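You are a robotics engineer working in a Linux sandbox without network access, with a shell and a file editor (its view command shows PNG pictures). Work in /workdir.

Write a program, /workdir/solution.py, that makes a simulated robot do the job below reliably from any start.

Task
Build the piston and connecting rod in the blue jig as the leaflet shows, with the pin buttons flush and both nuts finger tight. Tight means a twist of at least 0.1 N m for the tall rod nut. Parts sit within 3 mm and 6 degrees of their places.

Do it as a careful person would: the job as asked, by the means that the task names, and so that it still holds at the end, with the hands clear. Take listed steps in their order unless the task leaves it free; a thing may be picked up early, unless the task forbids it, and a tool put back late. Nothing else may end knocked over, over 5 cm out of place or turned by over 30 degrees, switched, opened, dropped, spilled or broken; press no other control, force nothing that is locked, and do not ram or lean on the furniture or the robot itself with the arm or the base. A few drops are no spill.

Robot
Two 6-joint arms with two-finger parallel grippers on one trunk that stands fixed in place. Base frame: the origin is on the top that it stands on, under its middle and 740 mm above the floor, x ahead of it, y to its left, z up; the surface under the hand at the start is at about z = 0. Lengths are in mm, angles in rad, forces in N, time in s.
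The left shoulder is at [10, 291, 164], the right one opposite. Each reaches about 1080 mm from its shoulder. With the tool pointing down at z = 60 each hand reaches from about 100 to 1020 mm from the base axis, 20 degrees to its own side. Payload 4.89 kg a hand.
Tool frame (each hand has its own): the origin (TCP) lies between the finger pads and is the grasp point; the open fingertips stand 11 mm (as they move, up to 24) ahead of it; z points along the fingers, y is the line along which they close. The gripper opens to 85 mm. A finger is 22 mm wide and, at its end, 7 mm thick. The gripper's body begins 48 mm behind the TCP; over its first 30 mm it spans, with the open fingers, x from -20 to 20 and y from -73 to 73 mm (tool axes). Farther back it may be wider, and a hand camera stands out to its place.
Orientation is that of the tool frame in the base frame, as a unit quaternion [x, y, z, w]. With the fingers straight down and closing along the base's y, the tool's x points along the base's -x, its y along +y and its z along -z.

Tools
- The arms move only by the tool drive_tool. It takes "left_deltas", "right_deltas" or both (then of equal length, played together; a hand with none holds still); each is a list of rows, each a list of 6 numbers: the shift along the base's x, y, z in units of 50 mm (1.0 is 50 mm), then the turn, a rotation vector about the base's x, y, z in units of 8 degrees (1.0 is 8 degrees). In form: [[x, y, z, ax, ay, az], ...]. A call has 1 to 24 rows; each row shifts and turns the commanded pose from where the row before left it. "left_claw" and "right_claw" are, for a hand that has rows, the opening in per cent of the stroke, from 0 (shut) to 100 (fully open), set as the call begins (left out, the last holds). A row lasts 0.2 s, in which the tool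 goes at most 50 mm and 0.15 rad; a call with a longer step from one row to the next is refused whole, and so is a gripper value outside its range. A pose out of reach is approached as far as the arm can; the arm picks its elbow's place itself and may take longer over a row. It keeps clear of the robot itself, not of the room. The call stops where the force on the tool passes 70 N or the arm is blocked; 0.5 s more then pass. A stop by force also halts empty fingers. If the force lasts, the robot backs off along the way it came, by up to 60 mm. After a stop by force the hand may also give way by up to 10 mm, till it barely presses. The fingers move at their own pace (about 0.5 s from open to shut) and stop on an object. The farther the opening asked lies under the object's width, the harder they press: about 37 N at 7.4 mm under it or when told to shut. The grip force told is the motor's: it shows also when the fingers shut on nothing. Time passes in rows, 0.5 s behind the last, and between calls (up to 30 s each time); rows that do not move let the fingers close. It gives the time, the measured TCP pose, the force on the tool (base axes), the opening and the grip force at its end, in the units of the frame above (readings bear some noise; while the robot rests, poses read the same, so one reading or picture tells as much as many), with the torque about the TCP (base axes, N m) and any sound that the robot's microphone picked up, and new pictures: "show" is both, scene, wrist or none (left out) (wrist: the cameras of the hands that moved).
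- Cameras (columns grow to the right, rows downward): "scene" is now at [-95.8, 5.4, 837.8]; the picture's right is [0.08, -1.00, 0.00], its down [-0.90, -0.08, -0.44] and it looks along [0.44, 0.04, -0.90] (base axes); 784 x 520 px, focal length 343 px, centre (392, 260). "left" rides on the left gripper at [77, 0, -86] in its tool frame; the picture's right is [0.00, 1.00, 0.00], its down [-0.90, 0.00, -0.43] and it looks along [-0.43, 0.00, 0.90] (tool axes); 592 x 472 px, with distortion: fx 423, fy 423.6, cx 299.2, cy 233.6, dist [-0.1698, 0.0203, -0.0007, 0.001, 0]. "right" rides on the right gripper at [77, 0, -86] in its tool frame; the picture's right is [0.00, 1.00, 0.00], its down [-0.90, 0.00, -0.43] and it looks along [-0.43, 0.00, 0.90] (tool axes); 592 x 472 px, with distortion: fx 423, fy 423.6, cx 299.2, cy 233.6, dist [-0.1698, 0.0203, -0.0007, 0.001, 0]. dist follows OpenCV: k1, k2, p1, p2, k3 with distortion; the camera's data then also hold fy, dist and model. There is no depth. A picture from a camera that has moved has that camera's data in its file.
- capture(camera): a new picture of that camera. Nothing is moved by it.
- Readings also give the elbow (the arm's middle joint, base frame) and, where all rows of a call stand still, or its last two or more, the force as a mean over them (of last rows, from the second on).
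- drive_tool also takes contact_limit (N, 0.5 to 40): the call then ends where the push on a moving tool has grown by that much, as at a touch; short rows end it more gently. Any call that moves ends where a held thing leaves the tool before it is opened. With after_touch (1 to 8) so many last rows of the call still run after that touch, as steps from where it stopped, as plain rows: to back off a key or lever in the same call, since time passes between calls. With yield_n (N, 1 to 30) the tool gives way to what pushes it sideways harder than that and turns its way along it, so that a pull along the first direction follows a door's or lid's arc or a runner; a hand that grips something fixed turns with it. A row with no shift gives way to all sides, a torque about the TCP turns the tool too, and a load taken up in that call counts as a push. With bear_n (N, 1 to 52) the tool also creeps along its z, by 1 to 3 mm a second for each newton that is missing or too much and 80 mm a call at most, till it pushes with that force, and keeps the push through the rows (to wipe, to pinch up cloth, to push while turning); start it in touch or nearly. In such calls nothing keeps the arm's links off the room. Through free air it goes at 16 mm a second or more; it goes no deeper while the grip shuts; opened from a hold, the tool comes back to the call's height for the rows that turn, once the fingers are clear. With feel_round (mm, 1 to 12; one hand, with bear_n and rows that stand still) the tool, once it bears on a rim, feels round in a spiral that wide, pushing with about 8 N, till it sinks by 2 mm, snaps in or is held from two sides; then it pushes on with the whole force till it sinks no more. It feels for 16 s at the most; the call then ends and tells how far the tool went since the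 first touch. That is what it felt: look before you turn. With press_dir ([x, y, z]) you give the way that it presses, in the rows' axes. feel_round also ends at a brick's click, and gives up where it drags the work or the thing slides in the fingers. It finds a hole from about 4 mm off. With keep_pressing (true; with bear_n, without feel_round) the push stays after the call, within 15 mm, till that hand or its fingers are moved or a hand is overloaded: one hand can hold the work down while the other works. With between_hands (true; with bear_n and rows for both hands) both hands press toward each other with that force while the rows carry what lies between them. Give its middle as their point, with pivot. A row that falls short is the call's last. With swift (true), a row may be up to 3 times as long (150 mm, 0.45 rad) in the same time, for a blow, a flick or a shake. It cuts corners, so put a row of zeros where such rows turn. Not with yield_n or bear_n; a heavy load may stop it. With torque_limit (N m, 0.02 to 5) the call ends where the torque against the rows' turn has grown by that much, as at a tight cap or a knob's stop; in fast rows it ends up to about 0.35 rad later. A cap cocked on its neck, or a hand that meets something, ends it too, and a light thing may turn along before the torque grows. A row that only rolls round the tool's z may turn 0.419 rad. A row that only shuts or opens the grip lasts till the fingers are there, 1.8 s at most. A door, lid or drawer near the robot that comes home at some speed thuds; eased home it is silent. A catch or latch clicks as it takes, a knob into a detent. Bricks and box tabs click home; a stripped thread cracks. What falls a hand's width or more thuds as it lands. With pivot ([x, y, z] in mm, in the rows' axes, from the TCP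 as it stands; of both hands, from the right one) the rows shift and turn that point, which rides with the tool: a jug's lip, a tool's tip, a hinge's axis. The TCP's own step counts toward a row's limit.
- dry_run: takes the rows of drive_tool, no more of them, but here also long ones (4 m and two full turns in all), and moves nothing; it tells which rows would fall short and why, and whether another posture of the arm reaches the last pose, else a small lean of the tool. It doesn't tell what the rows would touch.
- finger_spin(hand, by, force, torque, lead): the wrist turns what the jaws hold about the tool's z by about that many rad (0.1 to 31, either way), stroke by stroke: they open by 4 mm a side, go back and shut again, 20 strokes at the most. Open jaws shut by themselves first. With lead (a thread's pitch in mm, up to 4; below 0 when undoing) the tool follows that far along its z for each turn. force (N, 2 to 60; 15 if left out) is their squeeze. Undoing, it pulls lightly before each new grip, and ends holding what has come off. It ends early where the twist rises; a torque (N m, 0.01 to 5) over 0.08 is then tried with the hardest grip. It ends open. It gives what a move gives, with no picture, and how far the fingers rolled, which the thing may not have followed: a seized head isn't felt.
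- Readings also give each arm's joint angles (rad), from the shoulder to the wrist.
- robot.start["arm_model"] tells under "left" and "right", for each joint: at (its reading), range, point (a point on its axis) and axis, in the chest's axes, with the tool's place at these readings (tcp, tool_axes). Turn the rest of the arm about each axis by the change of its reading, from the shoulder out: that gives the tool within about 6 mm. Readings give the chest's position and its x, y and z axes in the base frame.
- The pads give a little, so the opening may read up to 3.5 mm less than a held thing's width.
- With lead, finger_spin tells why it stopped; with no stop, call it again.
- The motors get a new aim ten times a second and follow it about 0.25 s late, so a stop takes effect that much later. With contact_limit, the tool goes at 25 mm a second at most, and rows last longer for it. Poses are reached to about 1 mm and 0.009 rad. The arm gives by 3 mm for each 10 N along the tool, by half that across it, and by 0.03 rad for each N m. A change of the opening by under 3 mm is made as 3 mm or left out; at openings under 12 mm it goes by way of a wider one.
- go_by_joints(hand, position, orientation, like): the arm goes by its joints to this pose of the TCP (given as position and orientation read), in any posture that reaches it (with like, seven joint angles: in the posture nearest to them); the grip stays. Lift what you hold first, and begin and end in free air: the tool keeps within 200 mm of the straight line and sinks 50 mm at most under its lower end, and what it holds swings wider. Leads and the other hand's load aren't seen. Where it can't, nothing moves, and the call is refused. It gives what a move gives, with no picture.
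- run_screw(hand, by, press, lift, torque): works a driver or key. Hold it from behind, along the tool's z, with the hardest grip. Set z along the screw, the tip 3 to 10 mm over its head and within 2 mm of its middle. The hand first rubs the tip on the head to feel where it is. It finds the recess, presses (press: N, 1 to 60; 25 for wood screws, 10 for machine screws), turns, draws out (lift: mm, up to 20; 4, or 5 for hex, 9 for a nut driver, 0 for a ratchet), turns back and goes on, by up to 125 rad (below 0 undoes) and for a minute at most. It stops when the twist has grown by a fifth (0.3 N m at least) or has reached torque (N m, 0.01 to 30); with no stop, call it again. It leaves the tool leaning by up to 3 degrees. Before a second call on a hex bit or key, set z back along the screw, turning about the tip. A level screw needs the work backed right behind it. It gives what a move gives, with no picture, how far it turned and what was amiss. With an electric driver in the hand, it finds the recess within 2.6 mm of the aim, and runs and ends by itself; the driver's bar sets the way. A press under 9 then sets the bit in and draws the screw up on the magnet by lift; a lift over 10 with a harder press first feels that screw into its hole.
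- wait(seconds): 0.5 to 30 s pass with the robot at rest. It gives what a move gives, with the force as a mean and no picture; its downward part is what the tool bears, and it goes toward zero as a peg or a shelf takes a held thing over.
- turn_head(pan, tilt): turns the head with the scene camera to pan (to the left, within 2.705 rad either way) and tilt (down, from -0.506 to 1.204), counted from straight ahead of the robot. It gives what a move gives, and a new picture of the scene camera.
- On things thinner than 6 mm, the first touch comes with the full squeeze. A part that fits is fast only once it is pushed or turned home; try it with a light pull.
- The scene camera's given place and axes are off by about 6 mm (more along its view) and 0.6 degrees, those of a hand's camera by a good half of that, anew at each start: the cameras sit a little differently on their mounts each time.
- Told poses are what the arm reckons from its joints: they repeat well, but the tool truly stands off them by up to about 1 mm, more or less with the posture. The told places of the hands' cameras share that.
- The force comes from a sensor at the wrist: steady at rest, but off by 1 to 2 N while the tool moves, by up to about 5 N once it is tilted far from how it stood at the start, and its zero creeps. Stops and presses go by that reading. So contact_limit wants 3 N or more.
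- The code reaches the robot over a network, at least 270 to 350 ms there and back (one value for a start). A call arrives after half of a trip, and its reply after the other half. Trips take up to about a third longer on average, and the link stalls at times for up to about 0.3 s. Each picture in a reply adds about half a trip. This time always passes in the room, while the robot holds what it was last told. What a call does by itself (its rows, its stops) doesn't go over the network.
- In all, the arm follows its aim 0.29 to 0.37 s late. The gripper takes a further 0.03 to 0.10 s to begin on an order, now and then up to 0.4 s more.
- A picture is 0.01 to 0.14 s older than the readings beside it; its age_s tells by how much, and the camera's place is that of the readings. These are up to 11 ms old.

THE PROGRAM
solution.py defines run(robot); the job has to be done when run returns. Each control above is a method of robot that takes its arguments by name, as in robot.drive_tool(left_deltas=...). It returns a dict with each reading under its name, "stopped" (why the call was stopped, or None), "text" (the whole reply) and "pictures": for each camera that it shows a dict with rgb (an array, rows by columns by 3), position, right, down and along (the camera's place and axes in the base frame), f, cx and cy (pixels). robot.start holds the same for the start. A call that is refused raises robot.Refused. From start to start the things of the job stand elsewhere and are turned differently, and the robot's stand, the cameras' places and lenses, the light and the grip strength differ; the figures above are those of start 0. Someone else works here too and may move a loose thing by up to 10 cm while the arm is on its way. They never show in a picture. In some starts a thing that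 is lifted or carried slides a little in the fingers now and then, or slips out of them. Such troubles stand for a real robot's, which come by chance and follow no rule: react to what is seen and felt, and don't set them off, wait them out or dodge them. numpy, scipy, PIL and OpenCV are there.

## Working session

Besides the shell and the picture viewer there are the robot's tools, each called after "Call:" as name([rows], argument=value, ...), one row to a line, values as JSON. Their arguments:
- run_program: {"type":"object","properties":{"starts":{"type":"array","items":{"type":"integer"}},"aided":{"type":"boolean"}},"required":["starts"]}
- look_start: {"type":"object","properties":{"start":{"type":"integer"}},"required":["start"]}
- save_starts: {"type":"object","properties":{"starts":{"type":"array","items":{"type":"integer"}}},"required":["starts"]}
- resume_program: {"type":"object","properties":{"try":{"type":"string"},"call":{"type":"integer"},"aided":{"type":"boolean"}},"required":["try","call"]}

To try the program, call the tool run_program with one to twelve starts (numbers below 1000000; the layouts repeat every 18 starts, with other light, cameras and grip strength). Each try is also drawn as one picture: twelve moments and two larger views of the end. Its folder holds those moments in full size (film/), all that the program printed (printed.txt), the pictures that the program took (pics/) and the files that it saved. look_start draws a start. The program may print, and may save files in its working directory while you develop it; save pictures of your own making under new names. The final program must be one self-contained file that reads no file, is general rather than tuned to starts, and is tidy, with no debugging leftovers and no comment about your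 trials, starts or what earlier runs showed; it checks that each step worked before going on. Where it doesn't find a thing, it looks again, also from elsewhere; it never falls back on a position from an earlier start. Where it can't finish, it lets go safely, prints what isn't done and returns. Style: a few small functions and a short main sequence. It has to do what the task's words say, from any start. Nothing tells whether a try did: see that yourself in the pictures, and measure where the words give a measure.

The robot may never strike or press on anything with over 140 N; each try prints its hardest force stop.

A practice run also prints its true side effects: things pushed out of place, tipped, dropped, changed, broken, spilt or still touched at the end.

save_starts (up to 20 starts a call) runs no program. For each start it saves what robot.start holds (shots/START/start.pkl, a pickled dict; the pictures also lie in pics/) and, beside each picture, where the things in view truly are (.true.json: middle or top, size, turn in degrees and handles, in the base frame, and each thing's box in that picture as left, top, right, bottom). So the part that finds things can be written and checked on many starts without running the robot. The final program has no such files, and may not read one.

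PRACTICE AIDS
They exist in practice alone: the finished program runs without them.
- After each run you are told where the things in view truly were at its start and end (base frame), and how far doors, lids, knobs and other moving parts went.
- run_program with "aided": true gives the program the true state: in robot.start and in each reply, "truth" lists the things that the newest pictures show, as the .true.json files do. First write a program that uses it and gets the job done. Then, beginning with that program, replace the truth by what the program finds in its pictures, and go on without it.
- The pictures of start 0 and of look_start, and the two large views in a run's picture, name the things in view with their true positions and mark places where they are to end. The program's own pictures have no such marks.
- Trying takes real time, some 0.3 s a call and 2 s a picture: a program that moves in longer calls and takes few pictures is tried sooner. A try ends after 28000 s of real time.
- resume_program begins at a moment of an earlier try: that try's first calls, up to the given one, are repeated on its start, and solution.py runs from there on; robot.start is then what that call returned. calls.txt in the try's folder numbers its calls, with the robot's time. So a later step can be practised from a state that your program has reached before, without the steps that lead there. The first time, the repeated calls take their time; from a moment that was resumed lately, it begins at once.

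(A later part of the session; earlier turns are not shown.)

```bash
cd /workdir; cat src/35_search.py src/30_vision.py
```

```text
# ---------------------------------------------------------------- finding things

UPRIGHT, ON_END, OVERTURNED = np.eye(4), turn("x", 90), turn("x", 180)
LYING_BUTTON, TOPPLING_BUTTON = turn("x", -16), turn("x", 20)

# The ways in which a thing can rest, each with the turn about z after which it looks the same.
RESTS = {
    "jig": [(UPRIGHT, 180)], "rack": [(UPRIGHT, 180)],
    "pin board": [(UPRIGHT, 360)], "bearing board": [(UPRIGHT, 360)],
    "piston": [(UPRIGHT, 180), (OVERTURNED, 1), (ON_END, 360), (turn("y", 90), 360)],
    "rod": [(turn("x", 89), 360)],
    "pin": [(UPRIGHT, 180), (ON_END, 1)],
    "button": [(ON_END, 1), (LYING_BUTTON, 360)],
    "shell": [(UPRIGHT, 180), (OVERTURNED, 180), (ON_END, 360)],
    "gauge": [(UPRIGHT, 180), (ON_END, 1)],
    "cap": [(UPRIGHT, 180), (OVERTURNED, 180), (ON_END, 360)],
    "nut": [(UPRIGHT, 60), (OVERTURNED, 1), (turn("x", 98), 360)],
}
FLAT, LEANING, LEVEL = (5, 5, 1, 0.01, 0.01, 8), (5, 5, 4, 8, 8, 8), np.eye(3)[:2]
FIXTURES = ("jig", "leaflet", "rack", "pin board", "bearing board")
FEET = sum((lathe([(radius, 0), (radius, 100)]).at(shift(x, y)) for x, y, radius in
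            ((0, 0, 50), (60, 420, 95), (60, -420, 95))), Shape())
BENCH = np.array([[-330.0, -560.0], [760.0, 560.0]])
NO_EDGE = (127, 127, 0)


def middle(shape):
    return (shape.triangles.min((0, 1)) + shape.triangles.max((0, 1))) / 2


def resting(shape, attitude):
    """The pose of a shape that lies in this attitude on z = 0, with its middle over the origin."""
    points = apply(attitude, shape.triangles.reshape(-1, 3))
    return shift(*-(points.min(0) + points.max(0))[:2] / 2, -points[:, 2].min()) @ attitude


def edge_field(view):
    """A view's edges on a map of the table round the camera's foot: doubled direction times clarity; sight."""
    coarse = np.mgrid[-395:396:10, -395:396:10, 0:1].T[0] * view.eye[2] / 300 + view.eye * (1, 1, 0)
    points = coarse.reshape(-1, 3)
    seen = (view.frames(points) & ~hidden(view.eye, points, view.blind)).reshape(80, 80, 1)
    fine = cv2.resize(np.dstack([view.project(coarse), seen]).astype(np.float32), (800, 800))
    picture, seen = view.sample(fine[..., :2]), fine[..., 2] > 0.95
    gx, gy = (cv2.Sobel(picture, cv2.CV_32F, *axis, scale=1 / 8) for axis in ((1, 0), (0, 1)))
    cosine, sine = (gx * gx - gy * gy).sum(2), (2 * gx * gy).sum(2)
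    power = np.hypot(cosine, sine) + 1e-6
    clarity = np.clip((np.sqrt(power) - 2) / 7, 0, 1) * seen / power
    return (127 * np.dstack([cosine * clarity, sine * clarity, seen])).astype(np.int8)


def height_map(solid):
    """Gives a function that tells how high the solid stands over points of the table."""
    top = np.zeros((np.ptp(BENCH, axis=0)[::-1] / 2).astype(int), np.float32)
    for corners in solid.triangles[np.argsort(solid.triangles[..., 2].max(1))]:
        cv2.fillConvexPoly(top, np.round((corners[:, :2] - BENCH[0]) / 2).astype(np.int32), corners[:, 2].max())

    def height_at(points):
        cells = np.clip(np.round((points[..., :2] - BENCH[0]) / 2).astype(int), 0, np.array(top.shape[::-1]) - 1)
        return top[cells[..., 1], cells[..., 0]]
    return height_at


class Chart:
    """A grid over a part of the table and a margin, on which the edges of all views are laid at any level."""

    MARGIN = 40

    def __init__(self, views, corners, cell):
        self.origin, self.cell = corners[0], cell
        self.size = tuple(int(n) for n in (corners[1] - corners[0]) / cell)
        self.fields, self.levels = [], {}
        for view in views:
            view.field = edge_field(view) if view.field is None else view.field
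            side = int(800 / max(300 * cell / view.eye[2], 1))
            field = cv2.resize(view.field.astype(np.float32) / 127, (side, side), interpolation=cv2.INTER_AREA)
            field = cv2.GaussianBlur(field, (0, 0), 0.4 if side == 800 else 0.7)
            field[..., :2] /= np.maximum(np.hypot(field[..., :1], field[..., 1:2]), min(side / 640, 1))
            self.fields.append((view.eye, np.round(127 * field + NO_EDGE).astype(np.uint8)))

    def edges_at(self, z):
        if z not in self.levels:
            size, corner = tuple(n + 2 * self.MARGIN for n in self.size), self.origin - self.MARGIN * self.cell
            total = np.zeros(size[::-1] + (3,), np.float32)
            for eye, field in self.fields:
                scale = len(field) * 0.375 / max(eye[2] - z, 1)
                onto = np.c_[np.eye(2) * scale * self.cell, (corner - eye[:2]) * scale + (len(field) - 1) / 2]
                total += cv2.warpAffine(field, onto, size, flags=cv2.INTER_LINEAR | cv2.WARP_INVERSE_MAP,
                                        borderValue=NO_EDGE)
            total -= np.float32(NO_EDGE) * len(self.fields)
            self.levels[z] = [total[..., k] / (total[..., 2] + 50) for k in (0, 1)]
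        return self.levels[z]

    def match(self, points, directions):
        """How well edges at these points are borne out, with the origin over each cell."""
        score = np.zeros(self.size[::-1], np.float32)
        for point, angle in zip(points, 2 * np.arctan2(directions[:, 1], directions[:, 0])):
            x, y = np.round(point[:2] / self.cell).astype(int) + self.MARGIN
            level = round(point[2] / (2 * self.cell)) * 2 * self.cell
            for edges, share in zip(self.edges_at(level), (-np.cos(angle), -np.sin(angle))):
                cv2.scaleAdd(edges[y:y + self.size[1], x:x + self.size[0]], share / len(points), score, score)
        return score


def top_view(solid, cell):
    """Points on the level edges that a solid shows from above, and their directions."""
    above = View(dict(rgb=np.zeros((200, 200)), position=(0, 0, 3000), right=(1, 0, 0), down=(0, -1, 0),
                      along=(0, 0, -1), f=3000 / cell, cx=100, cy=100))
    points, directions = outline(above, solid, gap=1.2)
    level = np.flatnonzero(abs(directions[:, 2]) < 0.5)
    level = level[::1 + len(level) // 70]
    return points[level], directions[level]


def likely_poses(shape, rests, floors, views, ground, corners):
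    """The poses at which a resting shape fits the views' edges best, where the ground leaves room for it.

    Each comes with a handicap, which is for lying in an unusual way."""
    radius = norm(np.ptp(shape.triangles, axis=(0, 1))[:2]) / 2
    chart = Chart(views, corners, np.clip(radius / 20, 1.5, 6))
    top, found = ground(chart.origin + chart.cell * np.indices(chart.size).T), []
    for (attitude, period), floor in product(rests, floors):
        room = cv2.erode(abs(top - floor), np.ones((3, 3))) < 4
        if not room.any():
            continue
        rest, handicap = shift(z=floor) @ resting(shape, attitude), 0.1 * (attitude is not rests[0][0])
        points, directions = top_view(shape.at(rest), chart.cell)
        turns = [turn("z", yaw) for yaw in np.arange(0, period, np.degrees(1.8 * chart.cell / radius))]
        best, which = np.zeros_like(top), np.zeros(top.shape, int)
        for index, turned in enumerate(turns):
            score = chart.match(apply(turned, points), apply(turned, directions))
            which[score > best], best = index, np.maximum(best, score)
        best *= room
        for _ in range(5):
            _, score, _, cell = cv2.minMaxLoc(best)
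            place = shift(*chart.origin + chart.cell * np.array(cell)) @ turns[which[cell[::-1]]]
            found.append((score - handicap / 2, place @ rest, handicap))
            cv2.circle(best, cell, 6, 0, -1)
    return [entry[1:] for entry in sorted(found, key=lambda entry: -entry[0])[:8] if entry[0] > 0.05]


def level_pivot(shape, pose):
    """The base's axes at the middle of a shape, in the shape's frame."""
    return frame(middle(shape), pose[:3, :3].T)


def fit_resting(shape, pose, views, cover, may_lean, span=6):
    """Fits a shape without tilting it, unless a lean fits clearly better."""
    pose, pivot = slid(shape, pose, views, cover, LEVEL, span), level_pivot(shape, pose)
    flat = fit(shape, pose, views, FLAT, cover, pivot=pivot)
    leaning = fit(shape, flat[0], views, LEANING, cover, (6, 5, 4, 3, 2, 2), pivot) if may_lean else flat
    return leaning if leaning[1] > flat[1] + 0.07 else flat


def locate(name, shape, views, cover, corners=BENCH, haunts=(), refuted=()):
    """Where in the views a thing rests, among the things in `cover`, and how well it fits there.

    It may rest on the table, on a board or at one of its haunts, but not at a refuted place."""
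    loose, ground = kind_of(name) not in FIXTURES, height_map(cover + FEET)

    def tried(pose, handicap, free=True):
        place = apply(pose, middle(shape))
        near = sorted((view for view in views if view.frames(place)), key=lambda view: norm(view.eye - place))[:5]
        pose, quality = fit_resting(shape, pose, near, cover, loose, 6 if loose else 16) if near else (pose, 0)
        afloat = apply(pose, shape.triangles)[..., 2].min() - ground(place)
        pose = shift(z=-afloat) @ pose if free and abs(afloat) < 2.5 else pose
        quality = quality if free else min(quality, evidence(shape, pose, near, cover) + 0.05)
        points = skin_at(name, pose)
        sunk = free and np.mean(np.maximum(points[:, 2], 0) < ground(points) - 3) > 0.15
        return 0 if sunk or any(norm(place - other) < 10 for other in refuted) else quality - handicap, pose, handicap, free

    guesses = likely_poses(shape, RESTS[kind_of(name)], (0, 11) if loose else (0,), views, ground, corners)
    found = [tried(*guess) for guess in guesses] + [tried(pose, 0, False) for pose in haunts]
    for _, pose, *rest in sorted(found, key=lambda entry: -entry[0])[:2]:
        pivot = level_pivot(shape, pose)
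        found += [tried(pose @ pivot @ turn("z", yaw) @ inv(pivot), *rest) for yaw in (-10, 0, 10, 90, 180, 270)]
    quality, pose = max(found, key=lambda entry: entry[0], default=(0, np.eye(4)))[:2]
    return pose, quality


def tumbled(shape, place, views, cover):
    """The best fit of a shape about a place, in any attitude: what has fallen may lean on something."""
    pivot = frame(middle(shape))
    found = [(frame(place, axes) @ inv(pivot), 0) for axes in Rotation.create_group("I").as_matrix()]
    for count, reaches in ((60, (8, 6, 4, 3)), (10, (6, 5, 4, 3, 2, 2))):
        found = [fit(shape, slid(shape, pose, views, cover, LEVEL, 8), views, (5, 5, 5, 30, 30, 30), cover, reaches, pivot)
                 for pose, _ in found[:count]]
        found.sort(key=lambda result: -result[1])
    return found[0]


def shows_brass(view, button):
    """Whether a close view is yellow where it should have a button's face."""
    face = apply(button, np.mgrid[-3:4, 0:1, -3:4].reshape(3, -1).T)
    red, green, blue = view.sample(view.project(face)[None])[0].T + 4
    note("brass", np.median(np.minimum(red, green) * green / (red * blue)))  # dev
    return view.frames(face).all() and np.median(np.minimum(red, green) * green / (red * blue)) > 1.4


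def locate_leaflet(view):
    """The pose at which the leaflet's face is best seen as a white sheet on a darker ground."""
    def border(margin):
        u, v = 210 + margin, 153 + margin
        corners = np.array([(-u, -v), (u, -v), (u, v), (-u, v)])
        y, up = np.linspace(corners, np.roll(corners, 1, 0), 8, endpoint=False).reshape(-1, 2).T
        return np.c_[0.5 * up - 20, y, 0.866 * up + 132]

    places = np.mgrid[120:720:12, -300:300:12, 0:1].reshape(3, -1).T
    best = np.eye(4), 0.0
    for yaw in np.r_[-30:31:3, 150:211:3]:
        inside, outside = (view.sample(view.project(apply(turn("z", yaw), border(margin) + places[:, None]))).min(2)
                           for margin in (-8, 14))
        score = np.clip((inside - outside) / 40, -1, 1).mean(1)
        if score.max() > best[1]:
            best = turn("z", yaw) @ shift(*places[score.argmax()]), score.max()
    return best[0]


def pad_edges(view):
    """Points on those edges of the finger pads that their own camera sees best, and their directions."""
    ends = np.array([(11, 6.5, -34), (11, 6.5, -4), (11, 1.4, -35), (11, 1.4, -4), (-11, 0, -34), (-11, 0, -4),
                     (11, 1.5, -3.7), (11, 6.5, -3.7), (11, 2, -37.6), (11, 6.5, -37.6), (-8, 0, 0), (8, 0, 0)])
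    ends += (0, view.opening / 2, tip_reach(view.opening))
    ends = apply(view.tool, np.r_[ends, ends * (1, -1, 1)])
    return np.linspace(ends[::2], ends[1::2], 8).reshape(-1, 3), np.tile(unit(ends[1::2] - ends[::2]), (8, 1))


def calibrate(views, jig):
    """How a hand's camera sits off its told place, from its pads and the jig. Gives that and the jig's pose."""
    shifts = np.mgrid[-9:9:0.8, -9:9:0.8, -16:16:0.8].reshape(3, -1).T
    support = sum(np.concatenate([edge_support(view, *pad_edges(view), some @ view.told[:3, :3].T)
                                  for some in np.array_split(shifts, 20)]) for view in views[:3])
    total, spread = np.r_[-shifts[support.argmax()], np.zeros(7)], np.array([4, 4, 4, 0.4, 0.4, 0.4, 20, 20, 3, 10])
    for view in views:
        view.pose = view.told @ twist(total[:6])
    jig = slid(SHAPES["jig"], shift(z=-jig[2, 3]) @ jig, views, Shape(), LEVEL, 15)
    for reach in (6, 5, 4, 3, 2, 2):
        rows = []
        for view in views:
            view.pose = view.told @ twist(total[:6])
            edges = outline(view, SHAPES["jig"].at(jig))
            slopes, offsets, weights = edge_equations(view, *edges, view.pose, reach)
            rows.append((np.c_[-slopes, edge_equations(view, *edges, jig, reach)[0][:, [0, 1, 2, 5]]], offsets, weights))
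            slopes, offsets, weights = edge_equations(view, *pad_edges(view), view.pose, min(reach, 4))
            rows.append((np.c_[-slopes, np.zeros((len(slopes), 4))], offsets, weights))
        step = solve_robustly(*(np.concatenate(part) for part in zip(*rows)), reach, spread, total)
        total, jig = total + step, jig @ shift(*step[6:9]) @ turn("z", step[9])
    return twist(total[:6]), jig


# ---------------------------------------------------------------- pictures

class View:
    """A picture with its camera; `blind` holds triangles of what stands before the scene."""

    def __init__(self, picture):
        u, _, vt = np.linalg.svd(np.array([picture["right"], picture["down"], picture["along"]]).T)
        self.pose = self.told = frame(picture["position"], u @ vt)
        self.focus = np.array([picture["f"], picture.get("fy", picture["f"])])
        self.centre = np.array([picture["cx"], picture["cy"]]) - 0.5
        self.lens = np.array(picture.get("dist", np.zeros(5)), float)
        self.image = cv2.GaussianBlur(np.asarray(picture["rgb"], np.float32), (0, 0), 0.7)
        self.blind, self.field = np.zeros((0, 3, 3)), None

    @property
    def eye(self):
        return self.pose[:3, 3]

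    def project(self, points):
        q = (points - self.eye) @ self.pose[:3, :3]
        x = q[..., :2] / np.maximum(q[..., 2:], 1.0)
        r2 = np.minimum((x * x).sum(-1, keepdims=True), 2.0)
        k1, k2, skew = self.lens[0], self.lens[1], self.lens[[3, 2]]
        return (x * (1 + k1 * r2 + k2 * r2 * r2 + 2 * (x @ skew)[..., None]) + r2 * skew) * self.focus + self.centre

    def on_level(self, pixels, z):
        """The points at height z that these pixels look at."""
        flat = (np.asarray(pixels, float).reshape(-1, 1, 2) - self.centre) / self.focus
        flat = cv2.undistortPointsIter(flat, np.eye(3), self.lens, None, None, (3, 20, 1e-8))[:, 0]
        rays = np.c_[flat, np.ones(len(flat))] @ self.pose[:3, :3].T
        return self.eye + rays * (z - self.eye[2]) / np.minimum(rays[:, 2:], -0.05)

    def frames(self, points, margin=3):
        pixels = self.project(points)
        inside = (pixels > margin) & (pixels < np.array(self.image.shape[1::-1]) - 1 - margin)
        return inside.all(-1) & ((points - self.eye) @ self.pose[:3, 2] > 20)

    def sample(self, pixels):
        pixels = pixels.astype(np.float32)
        return cv2.remap(self.image, pixels[..., 0], pixels[..., 1], cv2.INTER_LINEAR,
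                         borderMode=cv2.BORDER_REPLICATE)


def hidden(eye, points, triangles):
    """Which of the points lie behind one of the triangles."""
    a, b, c = (triangles - eye).astype(np.float32).transpose(1, 0, 2)
    rays = (points - eye - 0.6 * unit(points - eye)).astype(np.float32)
    volume = (np.cross(a, b) * c).sum(1)
    solid = abs(volume) > 1e-2
    sides = np.array([(np.cross(p, q)[solid] / volume[solid, None]).T for p, q in ((a, b), (b, c), (c, a))])
    shares = (some @ sides for some in np.array_split(rays, 1 + len(rays) // 50))
    return np.concatenate([((np.minimum(np.minimum(u, v), w) > 0) & (u + v + w > 1)).any(1) for u, v, w in shares])


def outline(view, solid, cover=Shape(), gap=3.0):
    """Points on the edges of a solid that the view shows, `gap` pixels apart, and their directions."""
    a, b, n1, n2 = solid.edges.transpose(1, 0, 2)
    front1, front2 = ((view.eye - a) * n1).sum(1) > 0, ((view.eye - a) * n2).sum(1) > 0
    shown = np.where(solid.sharp, front1 | front2, front1 != front2)
    a, b = a[shown], b[shown]
    length = np.clip(norm(view.project(a) - view.project(b), axis=1), 1e-6, 700)
    ends = np.r_[0, np.cumsum(length)]
    marks = np.arange(gap / 2, ends[-1], gap)
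    edge = np.searchsorted(ends, marks) - 1
    points = a[edge] + (b - a)[edge] * ((marks - ends[edge]) / length[edge])[:, None]
    keep = view.frames(points)
    keep[keep] = ~hidden(view.eye, points[keep], np.r_[solid.triangles, cover.triangles, view.blind])
    return points[keep], unit(b - a)[edge[keep]]


def across(view, points, directions):
    """The pixels of points on edges, and the edges' normals in the picture."""
    pixels = view.project(points)
    return pixels, unit(view.project(points + 0.2 * directions) - pixels)[:, ::-1] * (1, -1)


def edge_offsets(view, pixels, normals, reach):
    """How far along each normal the likeliest edge in the picture lies, and how clear it is (0 to 1)."""
    span = np.arange(-reach - 1.5, reach + 1.51, 0.5)
    line = pixels[:, None] + normals[:, None] * span[:, None]
    profile = sum(view.sample(line + normals[:, None, ::-1] * (k, -k)) for k in (-1.5, 0, 1.5)) / 3
    slope = norm(profile[:, 2:] - profile[:, :-2], axis=2)
    low, mid, high, span = slope[:, :-2], slope[:, 1:-1], slope[:, 2:], span[2:-2]
    merit = (mid >= low) * (mid > high) * np.sqrt(mid) * np.exp(-0.5 * (span / (0.6 * reach)) ** 2)
    best = np.arange(len(pixels)), merit.argmax(1)
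    low, mid, high = low[best], mid[best], high[best]
    offsets = span[best[1]] + np.clip(0.25 * (low - high) / np.minimum(low + high - 2 * mid, -1e-6), -0.5, 0.5)
    return offsets, np.clip((mid - 2) / 8, 0, 1) * (merit[best] > 0)


def edge_support(view, points, directions, shifts):
    """For each of the shifts, how many of these edge points it lays on edges in the picture."""
    if len(points) == 0:
        return np.zeros(len(shifts))
    normals = 2 * across(view, points, directions)[1]
    pixels = view.project(points + shifts[:, None])
    return np.clip(norm(view.sample(pixels + normals) - view.sample(pixels - normals), axis=2) / 20, 0, 1).sum(1)


def slid(shape, pose, views, cover, axes, span):
    """The pose, shifted along two axes to where the shape fits best."""
    shifts = np.mgrid[-span:span:21j, -span:span:21j].reshape(2, -1).T @ axes
    support = sum(edge_support(view, *outline(view, shape.at(pose), cover, 5), shifts) for view in views)
    return shift(*shifts[np.argmax((support + 1) * (1 - 0.1 * norm(shifts, axis=1) / span))]) @ pose


def edge_equations(view, points, directions, pivot, reach):
    """For a twist about `pivot`: how it moves edge points in the picture, how far they should go, and weights."""
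    if len(points) < 3:
        return np.zeros((0, 6)), np.zeros(0), np.zeros(0)
    pixels, normals = across(view, points, directions)
    local = apply(inv(pivot), points)
    slopes = [((view.project(apply(pivot @ twist(0.01 * e), local)) - pixels) * normals).sum(1) / 0.01
              for e in np.eye(6)]
    return (np.array(slopes).T,) + edge_offsets(view, pixels, normals, reach)


def solve_robustly(slopes, offsets, weights, reach, spread, so_far):
    """The step that best closes the offsets, heeding outliers little and the total's expected spread."""
    stiffness = 1 / np.maximum(spread, 1e-4) ** 2
    step = np.zeros(len(spread))
    for _ in range(6):
        w = 0.3 * weights / (1 + ((offsets - slopes @ step) / (0.3 * reach)) ** 2) ** 2
        step = np.linalg.solve(slopes.T @ (slopes * w[:, None]) + np.diag(stiffness),
                               slopes.T @ (w * offsets) - stiffness * so_far)
    return step


def fit(shape, pose, views, spread, cover=Shape(), reaches=(5, 4, 3, 2, 2), pivot=np.eye(4)):
    """Moves a shape onto the edges in the views; `spread` is how far each twist about `pivot` may go.

    Gives the pose and the share of the shape's edges that the views bear out."""
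    total = np.zeros(6)
    for reach in reaches:
        solid = shape.at(pose)
        rows = [edge_equations(view, *outline(view, solid, cover), pose @ pivot, reach) for view in views]
        slopes, offsets, weights = (np.concatenate(part) for part in zip(*rows))
        if len(offsets) < 10:
            return pose, 0.0
        step = solve_robustly(slopes, offsets, weights, reach, np.array(spread, float), total)
        pose, total = pose @ pivot @ twist(step) @ inv(pivot), total + step
    return pose, weights[abs(offsets - slopes @ step) < 1].sum() / (len(weights) + 10)


def evidence(shape, pose, views, cover):
    """The share of a shape's edges that the views bear out, leaving aside those where the cover has edges too."""
    borne = []
    for view in views:
        pixels, normals = across(view, *outline(view, shape.at(pose), cover, 2))
        own = KDTree(view.project(outline(view, cover)[0])).query(pixels)[0] > 2.5
        if own.any():
            offsets, clarity = edge_offsets(view, pixels[own], normals[own], 2)
            borne += list(clarity * (abs(offsets) < 1))
    return sum(borne) / (len(borne) + 15)


def refit(shape, pose, views, spread, cover, pivot, axes, span):
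    """Fits a shape where it is expected, unless it fits clearly better after a shift along the two axes."""
    here, there = (fit(shape, start, views, spread, cover, pivot=pivot)
                   for start in (pose, slid(shape, pose, views, cover, axes, span)))
    return there if there[1] > here[1] + 0.05 else here
```

```bash
cd /workdir; cat src/20_models.py src/55_seats.py; cat src/dev.py; ls runs | tail -15
```

```text
# ---------------------------------------------------------------- the things of the job

ALONG_Y = turn("x", -90)
PISTON_RADIUS, PIN_HALF, STUD_X, STUD_TOP, CAP_SEAT = 28.0, 21.2, 28.6, 33.2, 19.8
JIG_FLOOR, PIN_LEVEL, SPLIT_LEVEL = 36.0, 62.9, 151.0


def jig_shape():
    cheek = [(10.5, 131), (16.9, 131), (16.9, 142.8), (12.5, 142.8), (10.5, 138.2)]
    half = (slab([(35.6, 10), (50, 10), (50, 131), (31.1, 131), (31.1, 120.1), (35.6, 120.1)], -16.9, 16.9)
            + slab([(37.6, 131), (50, 131), (50, 142.8), (39.7, 142.8), (37.6, 138.2)], -10.5, 10.5)
            + slab(cheek, 31.1, 50).at(turn("z", -90)) + slab(cheek, -50, -31.1).at(turn("z", 90)))
    for side in (-1, 1):
        half += lathe([(5.8, 10), (5.8, 13.8)], 6).at(shift(55.4, side * 51.3))
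        half += stroke([(side * 1.2, 35.2, 10.05), (side * 1.2, 61, 10.05)], (0, 0, 1))
    return (half.twice() + box(-65.6, 65.6, -61.8, 61.8, 0, 10) + box(-35.1, 35.1, -35.1, 35.1, 10, JIG_FLOOR)
            + lathe([(33.9, JIG_FLOOR), (33.9, 41.9), (30, 41.9), (30, JIG_FLOOR)], 40, False))


def piston_shape():
    x, z = np.array(arc(8.2, 0, 360, 25)).T
    y = np.sqrt(PISTON_RADIUS ** 2 - x * x)
    boss = lathe([(7.5, 10.6), (12, 10.6), (12, 24.6)], 20, False).at(shift(z=26.9) @ ALONG_Y)
    bore = stroke(np.c_[x, y + 0.05, z + 26.9], unit(np.c_[x, y, 0 * x]))
    wall = lathe([(PISTON_RADIUS, 0), (PISTON_RADIUS, 48), (24.6, 48), (24.6, 8)], 40, False)
    return wall + (boss + bore).twice() + Shape(triangles=lathe([(27, 0), (27, 8)], 12).triangles)


def rod_shape():
    big_end = slab([(-37, 0), (-37, -19.8)] + arc(24.5, 234, 306, 7) + [(37, -19.8), (37, 0)]
                   + arc(19.2, 360, 180, 15), -10, 10)
    shank = slab([(-11.8, -22), (-7, -79), (7, -79), (11.8, -22)], -5.5, 5.5)
    eye = lathe([(8, -9.2), (12.1, -9.2), (12.1, 9.2), (8, 9.2)], 20, False).at(shift(z=-88) @ ALONG_Y)
    stud = lathe([(3.85, 0), (3.85, STUD_TOP - 1.5), (2.75, STUD_TOP)], 14).at(shift(STUD_X))
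    return big_end + shank + eye + stud.twice()


def pin_shape():
    profile = [(4.2, -PIN_HALF), (6.4, -PIN_HALF), (7.05, 1.4 - PIN_HALF)]
    return lathe(profile + [(r, -z) for r, z in profile[::-1]], 24, False).at(ALONG_Y) + Shape(
        triangles=lathe([(6, 2 - PIN_HALF), (6, PIN_HALF - 2)], 8).at(ALONG_Y).triangles)


def shell_shape():
    def band(inner, outer, y0, y1):
        return slab(arc(outer, 180, 360, 15) + arc(inner, 360, 180, 15), y0, y1)
    return band(16.9, 19, -11.1, 11.1) + band(16.9, 23.5, 11.1, 12.6).twice()


def cap_shape():
    half = [(36.7, 0), (36.7, CAP_SEAT)] + arc(24.8, 53, 69, 3) + [(8.9, 34.8)]
    holes = (rim(4.4, CAP_SEAT + 0.05) + rim(4.4, -0.05, -1)).at(shift(STUD_X)).twice()
    return slab(half + [(-x, z) for x, z in half[::-1]] + arc(19, 180, 0, 15), -9.8, 9.8) + holes


def nut_shape():
    hexagon = lathe([(7.55, 2), (7.55, 15.4)], 6)
    return lathe([(8.3, 0), (8.3, 1.5), (6.5, 2.3)], 20) + hexagon + rim(4.1, 15.45) + rim(4.1, -0.05, -1)


def rack_shape():
    post = (box(27.3, 47.9, -19.7, 19.7, 9.8, 95) + box(38, 47.9, -19.7, 19.7, 95, 102)
            + box(27.3, 38, 11.7, 19.7, 95, 102) + box(27.3, 38, -19.7, -11.7, 95, 102))
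    return box(-52, 52, -34, 34, 0, 9.8) + post.twice()


def vee_block(x, y, half, top, mouth, thick):
    outline = [(-half, 12), (half, 12), (half, top), (mouth, top), (0, top - mouth), (-mouth, top), (-half, top)]
    return slab(outline, -thick / 2, thick / 2).at(shift(x, y))


def button_post(x, y):
    return box(x - 9, x + 9, y - 6, y + 6, 12, 47)


SHAPES = {
    "jig": jig_shape(),
    "rack": rack_shape(),
    "pin board": box(-55, 55, -48, 48, 0, 12) + vee_block(28, 0, 17, 37.4, 9, 12) + button_post(-30, 12.2),
    "bearing board": (box(-85, 85, -95, 95, 0, 12) + vee_block(45, 55, 26.8, 39.3, 18.7, 14)
                      + vee_block(45, -5, 29, 38.7, 21, 14) + button_post(-55, 72.4)),
    "stand": lathe([(50, 0), (50, 48), (36, 50), (36, 92)]) + box(-130, 74, -27, 27, 92, 108),
    "leaflet": slab([(-96, 4), (80, 4), (60, 269), (56, 269)], -210, 210),
    "piston": piston_shape(),
    "rod": rod_shape(),
    "pin": pin_shape(),
    "button": lathe([(6, 0), (7, 1), (7, 5), (3.85, 5), (3.85, 16), (3, 17)], 20).at(ALONG_Y),
    "shell": shell_shape(),
    "gauge": lathe([(16.7, -13), (16.7, 13)], 32).at(ALONG_Y),
    "cap": cap_shape(),
    "nut": nut_shape(),
}

# Where the holders keep their parts.
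KEPT = {
    "rod": ("rack", shift(z=114.5)),
    "pin": ("pin board", shift(28, 0, 38.3)),
    "first button": ("pin board", shift(-30, -0.8, 37.4) @ turn("x", 4)),
    "second button": ("bearing board", shift(-55, 59.4, 37.4) @ turn("x", 4)),
    "lower shell": ("bearing board", shift(45, -5, 44.3)),
    "gauge": ("bearing board", shift(45, 55, 44.3)),
    "upper shell": ("bearing board", shift(45, -60, 12) @ turn("y", 180)),
}


def kind_of(name):
    return name if name in SHAPES else name.split()[-1]


def shape_of(name):
    return SHAPES[kind_of(name)]


@cache
def skin(kind, fine):
    """Balls (x, y, z, radius) that cover a thing: mere points if fine, else few and with some slack."""
    size = norm(np.ptp(SHAPES[kind].triangles, axis=(0, 1)))
    gap = max(1.2, size / 150) if fine else max(7, size / 25)
    points = SHAPES[kind].cloud(gap)
    return np.c_[points, np.full(len(points), 0 if fine else 0.6 * gap)]


def skin_at(name, pose, fine=False):
    balls = skin(kind_of(name), fine)
    return np.c_[apply(pose, balls[:, :3]), balls[:, 3]]


# ---------------------------------------------------------------- where the parts go

# A goal is a pose for a part, the way from there to where it sets out, the things to take sight on, and a cost.
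Goal = namedtuple("Goal", "pose way guides cost")

HALF_TURNS = [UPRIGHT, turn("z", 180)]
ROLLS = [turn("y", angle) for angle in np.arange(0, 360, 22.5)]
ROUND_ABOUT = {"pin": 1, "button": 1, "gauge": 1, "nut": 2}
SYMMETRIES = {"piston": HALF_TURNS, "rod": HALF_TURNS, "shell": HALF_TURNS, "cap": HALF_TURNS, "button": ROLLS,
              "pin": [a @ b for a in HALF_TURNS for b in ROLLS], "gauge": [a @ b for a in HALF_TURNS for b in ROLLS],
              "nut": [turn("z", angle) for angle in range(0, 360, 60)]}
UP, OUT, FAR_SIDE = np.array([0.0, 0, 1]), np.array([0.0, -1, 0]), turn("z", 180)
NUT_DROP, THREAD_PITCH = 5.9, 1.25

# Where each part is let go, in the jig's frame, and the way from there to where it sets out.
SEATS = {
    "piston": (shift(z=JIG_FLOOR), 122 * UP),
    "rod": (shift(z=SPLIT_LEVEL), 107 * UP),
    "pin": (shift(0, -21, PIN_LEVEL + 0.8), 42 * OUT),
    "first button": (shift(0, -32.5, PIN_LEVEL + 0.8), 26 * OUT),
    "second button": (FAR_SIDE @ shift(0, -32.5, PIN_LEVEL + 0.8), -26 * OUT),
    "lower shell": (shift(z=SPLIT_LEVEL), 70 * UP),
    "gauge": (shift(z=SPLIT_LEVEL), 62 * UP),
    "upper shell": (shift(z=SPLIT_LEVEL) @ turn("y", 180), 46 * UP),
    "cap": (shift(z=SPLIT_LEVEL), 46 * UP),
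    "first nut": (shift(STUD_X, 0, SPLIT_LEVEL + STUD_TOP - NUT_DROP) @ turn("z", 30), 19 * UP),
    "second nut": (shift(-STUD_X, 0, SPLIT_LEVEL + STUD_TOP - NUT_DROP) @ turn("z", 30), 19 * UP),
}
BUTTONS, IN_THE_BORE = {-1: "first button", 1: "second button"}, ("pin", "first button", "second button")
# How much farther along that way a part sits than where it is let go, at the least and at the most.
FARTHER = {"pin": (0, 26), "button": (6, 7), "nut": (0, 8)}


def goal_of(cell, name):
    jig, (seat, way) = cell.things["jig"], SEATS[name]
    guides = ["piston"] if name in IN_THE_BORE else ["jig"] + cell.built
    return Goal(jig @ seat, jig[:3, :3] @ way, guides, 0)


def arm_beside(cell, side):
    """The arm on the jig's near side (-1), where the pin board is, or on its far side (1)."""
    return cell.arms[int(cell.things["jig"][1, 1] * side < 0)]


def seating_arms(cell, name):
    return [arm_beside(cell, side) for side in BUTTONS if BUTTONS[side] == name] or cell.arms


def sits_at(name, pose, goal):
    kind, way, limits = kind_of(name), unit(goal.way), (4, 12) if name in IN_THE_BORE else (2.5, 5)
    seat = frame(way * -np.clip((goal.pose - pose)[:3, 3] @ way, *FARTHER.get(kind, (0, 0)))) @ goal.pose
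    for same in SYMMETRIES[kind]:
        step = step_between(np.eye(4), inv(seat @ same) @ pose)
        if kind in ROUND_ABOUT:
            step[3 + ROUND_ABOUT[kind]] = 0
        if norm(step[:3]) < limits[0] and norm(step[3:]) < limits[1]:
            return True
    return False


import resource, pickle, os, sys, gc, ctypes, time, traceback
LOG = []
STATE = dict(t=0, calls=0, pics=0, cell=None, cap=2600)
def bore(r):
    cell = STATE["cell"]
    if cell is None or "rod" not in cell.built or "jig" not in cell.things:
        return ""
    J = inv(cell.things["jig"])
    near = [(t, apply(J, t["centre"])) for t in r.get("truth") or [] if t["name"] in ("new piston", "gudgeon pin", "pin button") and "centre" in t]
    return "BORE " + " ".join("%s %.1f" % (t["name"].split()[-1][:3], p[1]) for t, p in near if abs(p[1]) < 60 and abs(p[0]) < 30)
def fmt(a):
    if isinstance(a, np.ndarray) and a.shape == (4, 4):
        return "[%.1f %.1f %.1f | %.1f %.1f %.1f]" % tuple(step_between(np.eye(4), a))
    if isinstance(a, (np.ndarray, list, tuple)) and len(a) and not isinstance(a[0], str):
        return "(" + " ".join("%.2f" % x if abs(x) < 1 else "%.1f" % x for x in np.ravel(a)) + ")"
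    if isinstance(a, (float, np.floating)):
        return "%.2f" % a
    return str(a)[:300]
def note(*args):
    with open("log.txt", "a") as f:
        f.write("%6.1f " % STATE["t"] + " ".join(fmt(a) for a in args) + "\n")
def watch(arm, poses, limits):
    r = arm.reading; STATE["t"] = r["t"]
    with open("moves.txt", "a") as f:
        f.write("%6.1f %s n%d %s miss %s F %s w %.1f %s %s %s\n" % (r["t"], arm.side, len(poses), fmt(arm.pose), fmt(step_between(poses[-1], arm.pose)), fmt(r[arm.side + "_force"]), arm.width, limits or "", (r["stopped"] or "")[:60], bore(r)))
    if r["t"] > STATE["cap"]:
        note("TIME CAP"); raise RuntimeError("time cap")
    if r["stopped"] and not limits:
        note("STOP", arm.side, arm.pose, r["stopped"])
    extra = [k for k in r if "sound" in k or "heard" in k or "micro" in k]
    if extra:
        note("SOUND", [str(r[k]) for k in extra])
TRUE_NAME = dict(piston="new piston", rod="connecting rod", pin="gudgeon pin", button="pin button", shell="bearing shell", gauge="crankpin gauge", cap="rod cap", nut="tall rod nut")
DISTURB = dict(size=0.0, done=set())
def disturbed(cell, end, way, goal):
    name = [a.holds for a in cell.arms if a.holds][0]
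    seed = int(abs(cell.robot.start["left_position"][0] * 10))
    if not goal.guides or name in DISTURB["done"] or not DISTURB["size"] or seed % 3:
        return end
    DISTURB["done"].add(name)
    v = np.random.default_rng(seed + len(DISTURB["done"])).normal(size=3)
    v = unit(v - way * (v @ way)) * DISTURB["size"]
    note("disturbed", v)
    return frame(v) @ end
DROP = dict(names=[], count=1, todo=None)
BY_LAYOUT = {17: ["rod"], 5: ["piston"], 12: ["pin"], 0: ["rod"], 9: ["piston"], 10: ["rod"]}
BOARDS = [(287.0, 321.0), (176.0, -331.0), (263.0, -246.0), (194.0, 257.0), (280.0, 275.0), (217.0, 325.0), (173.0, 263.0), (222.0, 326.0), (380.0, 252.0), (294.0, 309.0), (234.0, 252.0), (198.0, 262.0), (213.0, 250.0), (304.0, 387.0), (235.0, 203.0), (283.0, 305.0), (285.0, 327.0), (207.0, 296.0)]
def dropped(arm, route):
    if STATE["cell"] is None or "pin board" not in STATE["cell"].last_seen:
        return
    if DROP["todo"] is None and BY_LAYOUT:
        DROP["names"] = BY_LAYOUT.get(int(norm(np.array(BOARDS) - STATE["cell"].last_seen["pin board"][:2, 3], axis=1).argmin()), [])
    rng = np.random.default_rng(int(abs(arm.robot.start["left_position"][0] * 10 + arm.robot.start["right_position"][1] * 1000)) + STATE["pics"] * (DROP["todo"] is not None))
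    if DROP["todo"] is None:
        DROP["todo"] = list(rng.permutation(DROP["names"])[:DROP["count"]])
    if arm.holds in DROP["todo"] and len(route) > 4:
        DROP["todo"].remove(arm.holds)
        arm.move(route[1:2 + int(rng.uniform(0, 0.8) * (len(route) - 3))])
        arm.set_jaws(arm.width + 12); arm.set_jaws(0)
        note("DROPPED", arm.holds, arm.pose)
        raise Setback("dropped on purpose")
def keep(view, arm, cell, reply):
    STATE["pics"] += 1
    truth, extra = reply.get("truth") or [], []
    if arm.holds:
        at = apply(view.tool @ inv(arm.grip), middle(shape_of(arm.holds)))
        same = [t for t in truth if t["name"] == TRUE_NAME[kind_of(arm.holds)] and "centre" in t]
        if same:
            t = min(same, key=lambda t: norm(t["centre"] - at))
            extra = ["TRUE-belief", t["centre"] - at, "tilt", t["tilt"], "yaw", t["yaw"]]
    elif "pin" in cell.built and 38 < arm.width < 42:
        J = inv(cell.things["jig"])
        extra = ["%s %.0f t%d" % (t["name"][-6:], apply(J, t["centre"])[1], t["tilt"]) for t in truth if t["name"] in ("new piston", "gudgeon pin", "pin button") and "centre" in t]
    if not arm.holds:
        extra += ["%s(%.0f %.0f %.0f t%d)" % (n[:1] + n.split()[-1], *t["centre"], t["tilt"]) for n in SEATS if n not in cell.things and n in cell.last_seen for t in truth
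                  if t["name"] == TRUE_NAME[kind_of(n)] and "centre" in t and not any(kind_of(m) == kind_of(n) and norm(apply(p, middle(shape_of(m))) - t["centre"]) < 6 for m, p in cell.things.items() if m in SEATS)]
    note("pic", STATE["pics"], arm.side, *extra)
    os.makedirs("views", exist_ok=True)
    meta = {k: v for k, v in view.__dict__.items() if k not in ("image", "field", "blind")}
    pickle.dump(dict(meta=meta, truth=truth, things=dict(cell.things), holds=arm.holds, grip=arm.grip, side=arm.side, kept=list(cell.kept), built=list(cell.built),
                     poses={a.side: a.pose for a in cell.arms}), open("views/%03d.pkl" % STATE["pics"], "wb"))
def checkpoint(cell, steps):
    STATE["cell"] = cell
    gc.collect(); ctypes.CDLL("libc.so.6").malloc_trim(0)
    state = dict(left=len(steps), t=STATE["t"], things=cell.things, last_seen=cell.last_seen, kept=cell.kept, built=cell.built,
                 arms=[{k: v for k, v in arm.__dict__.items() if k not in ("robot", "reading")} for arm in cell.arms])
    pickle.dump(state, open("state%02d.pkl" % len(steps), "wb"))
RESUME = None
TRIAL = None
def awkward(cell):
    for name in ("first nut", "second nut"):
        know(cell, name)
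        if apart(cell.things[name], cell.things["jig"])[0] < 100:
            rearrange(cell, name)
            return False
    return True
def resumed(cell, steps):
    if TRIAL:
        DROP["names"] = []; STATE["cap"] = 700
        return steps[:1] + [("trial", TRIAL)]
    if RESUME is None:
        return steps
    state = pickle.loads(RESUME)
    cell.things, cell.last_seen, cell.kept, cell.built = state["things"], state["last_seen"], state["kept"], state["built"]
    reading = cell.robot.wait(seconds=0.5)
    for arm, saved in zip(cell.arms, state["arms"]):
        arm.__dict__.update(saved); arm.reading = reading
    return steps[-state["left"]:]
034_start115
034_start91
034_start97
035_start100
035_start102
035_start105
035_start107
035_start127
035_start133
035_start90
035_start92
035_start93
035_start95
035_start98
035_start99
```

```bash
cd /workdir; for s in 90 100 102; do echo "=== $s"; grep -n -A70 "DROPPED" runs/035_start$s/log.txt | grep -v " pic [0-9]* [a-z]*$" | cut -c1-170 | head -48; done; ls runs/035_start90 runs/035_start90/film
```

```text
=== 90
45: 193.3 DROPPED rod [303.1 97.1 300.2 | 135.5 -118.4 -0.2]
46- 193.3 SETBACK dropped on purpose
47- 199.6 pic 21 left rrod(373 99 30 t71)
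48- 199.6 locate rod [273.0 -8.4 151.0 | -0.0 0.0 90.6] 0.34
49- 210.6 pic 22 left rrod(373 99 30 t71)
50- 216.2 pic 23 left rrod(373 99 30 t71)
51- 216.2 closely rod [272.5 -20.8 150.9 | -0.3 1.9 89.7] 0.24
52- 216.2 tumbled [269.7 12.7 122.0 | -67.8 -68.8 -73.2] 0.36
53- 216.2 evidence 0.19 True
54- 216.2 locate rod [335.4 64.5 10.9 | 65.1 73.7 75.0] 0.24
55- 236.4 pic 24 left rrod(373 99 30 t71)
56- 242.0 pic 25 left rrod(373 99 30 t71)
57- 242.0 closely rod [339.8 69.6 10.9 | 59.3 81.3 82.7] 0.18
58- 242.0 tumbled [333.3 64.4 11.6 | 74.6 73.7 69.9] 0.18
59- 242.0 evidence 0.14 True
60- 242.0 locate rod [271.7 -17.4 151.1 | 0.0 0.0 -179.5] 0.20
61- 267.2 pic 26 left rrod(373 99 30 t71)
62- 270.4 pic 27 left rrod(373 99 30 t71)
63- 274.2 pic 28 left rrod(373 99 30 t71)
64- 277.5 pic 29 left rrod(373 99 30 t71)
65- 277.5 locate rod [268.1 -17.2 151.2 | 0.0 0.0 -90.6] 0.23
66- 294.6 pic 30 left rrod(373 99 30 t71)
67- 300.2 pic 31 left rrod(373 99 30 t71)
68- 300.2 closely rod [271.2 -18.8 151.0 | -0.0 -0.0 89.8] 0.28
69- 300.2 tumbled [271.2 -18.2 149.1 | -4.6 0.1 178.4] 0.39
70- 300.2 evidence 0.23 True
71- 300.2 locate rod [306.4 87.3 0.1 | -0.0 0.0 11.1] 0.18
72- 323.2 pic 32 left rrod(373 99 30 t71)
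73- 332.2 pic 33 left rrod(373 99 30 t71)
74- 336.3 pic 34 left rrod(373 99 30 t71)
75- 340.4 pic 35 left rrod(373 99 30 t71)
76- 349.7 pic 36 left rrod(373 99 30 t71)
77- 353.7 pic 37 left rrod(373 99 30 t71)
78- 367.6 pic 38 right rrod(373 99 30 t71)
79- 371.6 pic 39 right rrod(373 99 30 t71)
80- 371.6 locate rod [272.6 -20.9 150.5 | 0.0 0.0 -171.0] 0.24
81- 390.0 pic 40 right rrod(373 99 30 t71)
82- 395.6 pic 41 right rrod(373 99 30 t71)
83- 395.6 closely rod [271.0 -25.1 150.9 | 0.0 0.0 -167.8] 0.21
84- 395.6 tumbled [271.7 -20.0 148.4 | 5.2 1.7 -179.6] 0.34
85- 395.6 evidence 0.16 True
86- 395.6 locate rod [305.5 98.1 -0.1 | 0.0 0.0 -9.0] 0.16
87- 419.7 pic 42 right rrod(373 99 30 t71)
88- 424.0 pic 43 right rrod(373 99 30 t71)
89- 429.8 pic 44 right rrod(373 99 30 t71)
90- 449.4 pic 45 left rrod(373 99 30 t71)
91- 458.0 pic 46 left rrod(373 99 30 t71)
92- 462.1 pic 47 left rrod(373 99 30 t71)
=== 100
50: 216.7 DROPPED rod [298.3 55.8 300.2 | 135.9 118.1 0.4]
51- 216.7 SETBACK dropped on purpose
52- 223.4 pic 21 left rrod(353 48 30 t71)
53- 223.4 locate rod [295.2 51.5 0.1 | -0.3 -1.7 178.6] 0.27
54- 230.4 pic 22 left rrod(353 48 30 t71)
55- 236.2 pic 23 left rrod(353 48 30 t71)
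56- 236.2 closely rod [278.1 60.4 10.9 | 60.1 -80.4 -81.8] 0.20
57- 236.2 tumbled [306.7 86.5 -31.0 | -66.9 78.6 61.7] 0.27
58- 236.2 evidence 0.16 True
59- 236.2 locate rod [277.8 60.5 10.9 | 62.3 -77.4 -78.8] 0.22
60- 255.1 pic 24 left rrod(353 48 30 t71)
61- 258.7 pic 25 left rrod(353 48 30 t71)
62- 262.7 pic 26 left rrod(353 48 30 t71)
63- 266.3 pic 27 left rrod(353 48 30 t71)
64- 266.3 locate rod [271.9 -19.8 150.5 | 0.0 -0.0 -167.7] 0.19
65- 281.7 pic 28 left rrod(353 48 30 t71)
66- 289.9 pic 29 left rrod(353 48 30 t71)
67- 294.2 pic 30 left rrod(353 48 30 t71)
68- 298.3 pic 31 left rrod(353 48 30 t71)
69- 307.8 pic 32 left rrod(353 48 30 t71)
70- 312.0 pic 33 left rrod(353 48 30 t71)
71- 326.4 pic 34 right rrod(353 48 30 t71)
72- 330.6 pic 35 right rrod(353 48 30 t71)
73- 330.6 locate rod [278.7 64.4 10.9 | 57.1 -84.0 -85.5] 0.21
74- 345.9 pic 36 right rrod(353 48 30 t71)
75- 350.6 pic 37 right rrod(353 48 30 t71)
76- 358.2 pic 38 right rrod(353 48 30 t71)
77- 378.7 pic 39 left rrod(353 48 30 t71)
78- 387.8 pic 40 left rrod(353 48 30 t71)
79- 391.8 pic 41 left rrod(353 48 30 t71)
80- 391.8 locate rod [272.1 -16.4 151.0 | -0.0 0.0 179.3] 0.20
81- 391.8 UNFINISHED the rod was not found
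=== 102
63: 245.3 DROPPED pin [211.5 184.5 170.4 | 66.2 -167.3 0.2]
64- 245.3 SETBACK dropped on purpose
65- 251.6 pic 24 left ppin(174 144 7 t174)
66- 251.6 locate pin [260.6 221.4 19.0 | -0.0 -0.0 177.3] 0.56
67- 257.9 pic 25 left ppin(174 144 7 t174)
68- 263.3 pic 26 left ppin(174 144 7 t174)
69- 263.3 closely pin [259.8 221.4 19.0 | 0.0 0.0 -0.1] 0.42
70- 263.3 tumbled [260.0 221.6 18.1 | -159.6 -6.9 7.8] 0.50
71- 263.3 evidence 0.01 True
72- 263.3 locate pin [174.3 143.4 7.1 | -0.0 -0.0 134.1] 0.47
73- 276.4 pic 27 left ppin(174 144 7 t174)
74- 281.8 pic 28 left ppin(174 144 7 t174)
75- 281.8 closely pin [174.0 146.4 7.1 | 0.0 0.0 134.8] 0.49
76- 281.8 tumbled [173.4 147.2 9.2 | -63.8 -129.0 -6.5] 0.51
77- 281.8 evidence 0.51 True
78- 296.4 take pin left [-0.0 -20.0 20.5 | 127.3 -127.3 0.0] 28 27 (0.00 0.00)
80- 296.4 confirm pin [-0.3 1.7 0.0 | -0.0 -0.0 1.1] 0.33
81- 296.4 SETBACK the pin is not where it was
82- 304.2 pic 30 left ppin(174 144 7 t174)
83- 304.2 locate pin [282.9 77.4 16.9 | 0.0 -0.0 -11.3] 0.53
84- 310.0 pic 31 left ppin(174 144 7 t174)
85- 315.5 pic 32 left ppin(174 144 7 t174)
86- 315.5 closely pin [276.8 75.1 16.9 | -0.0 -0.0 170.3] 0.28
87- 315.5 tumbled [266.7 79.1 13.8 | 58.5 82.0 -87.7] 0.37
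88- 315.5 evidence 0.04 True
89- 315.5 locate pin [174.2 146.9 4.3 | 1.5 3.0 136.2] 0.69
90- 326.7 pic 33 left ppin(174 144 7 t174)
91- 332.2 pic 34 left ppin(174 144 7 t174)
92- 332.2 closely pin [171.5 146.8 12.0 | -0.7 -0.2 134.8] 0.54
93- 332.2 tumbled [173.6 147.2 8.9 | 5.5 38.7 -51.3] 0.50
94- 332.2 evidence 0.54 True
95- 347.2 take pin left [-0.0 -21.5 15.5 | 127.3 -127.3 0.0] 28 7 (0.55 0.00)
97- 347.2 confirm pin [1.4 -0.6 0.0 | 0.0 0.0 -0.1] 0.30
98- 347.2 SETBACK the pin is not where it was
99- 355.1 pic 36 left ppin(174 144 7 t174)
100- 355.1 locate pin [285.4 83.7 16.9 | -0.0 0.0 -18.0] 0.48
101- 360.7 pic 37 left ppin(174 144 7 t174)
102- 366.1 pic 38 left ppin(174 144 7 t174)
103- 366.1 closely pin [267.5 64.4 16.9 | 0.0 0.0 84.2] 0.21
104- 366.1 tumbled [271.7 85.2 17.7 | -43.7 0.9 110.1] 0.24
105- 366.1 evidence 0.06 True
106- 366.1 locate pin [173.9 147.0 4.0 | 0.7 1.3 135.3] 0.63
107- 376.6 pic 39 left ppin(174 144 7 t174)
108- 382.1 pic 40 left ppin(174 144 7 t174)
109- 382.1 closely pin [171.5 146.7 12.2 | -0.7 -0.2 134.7] 0.53
110- 382.1 tumbled [173.5 146.9 8.7 | -150.3 74.4 52.1] 0.54
111- 382.1 evidence 0.53 True
112- 397.2 take pin left [-0.0 -21.5 15.5 | 127.3 -127.3 0.0] 28 7 (0.55 0.00)
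runs/035_start90:
calls.txt
film
film.png
log.txt
moves.txt
pics
printed.txt
solution.py
state12.pkl
state13.pkl
state14.pkl
views

runs/035_start90/film:
00_0s.png
01_24s.png
02_44s.png
03_74s.png
04_92s.png
05_139s.png
06_165s.png
07_195s.png
08_264s.png
09_359s.png
10_439s.png
11_511s.png
```

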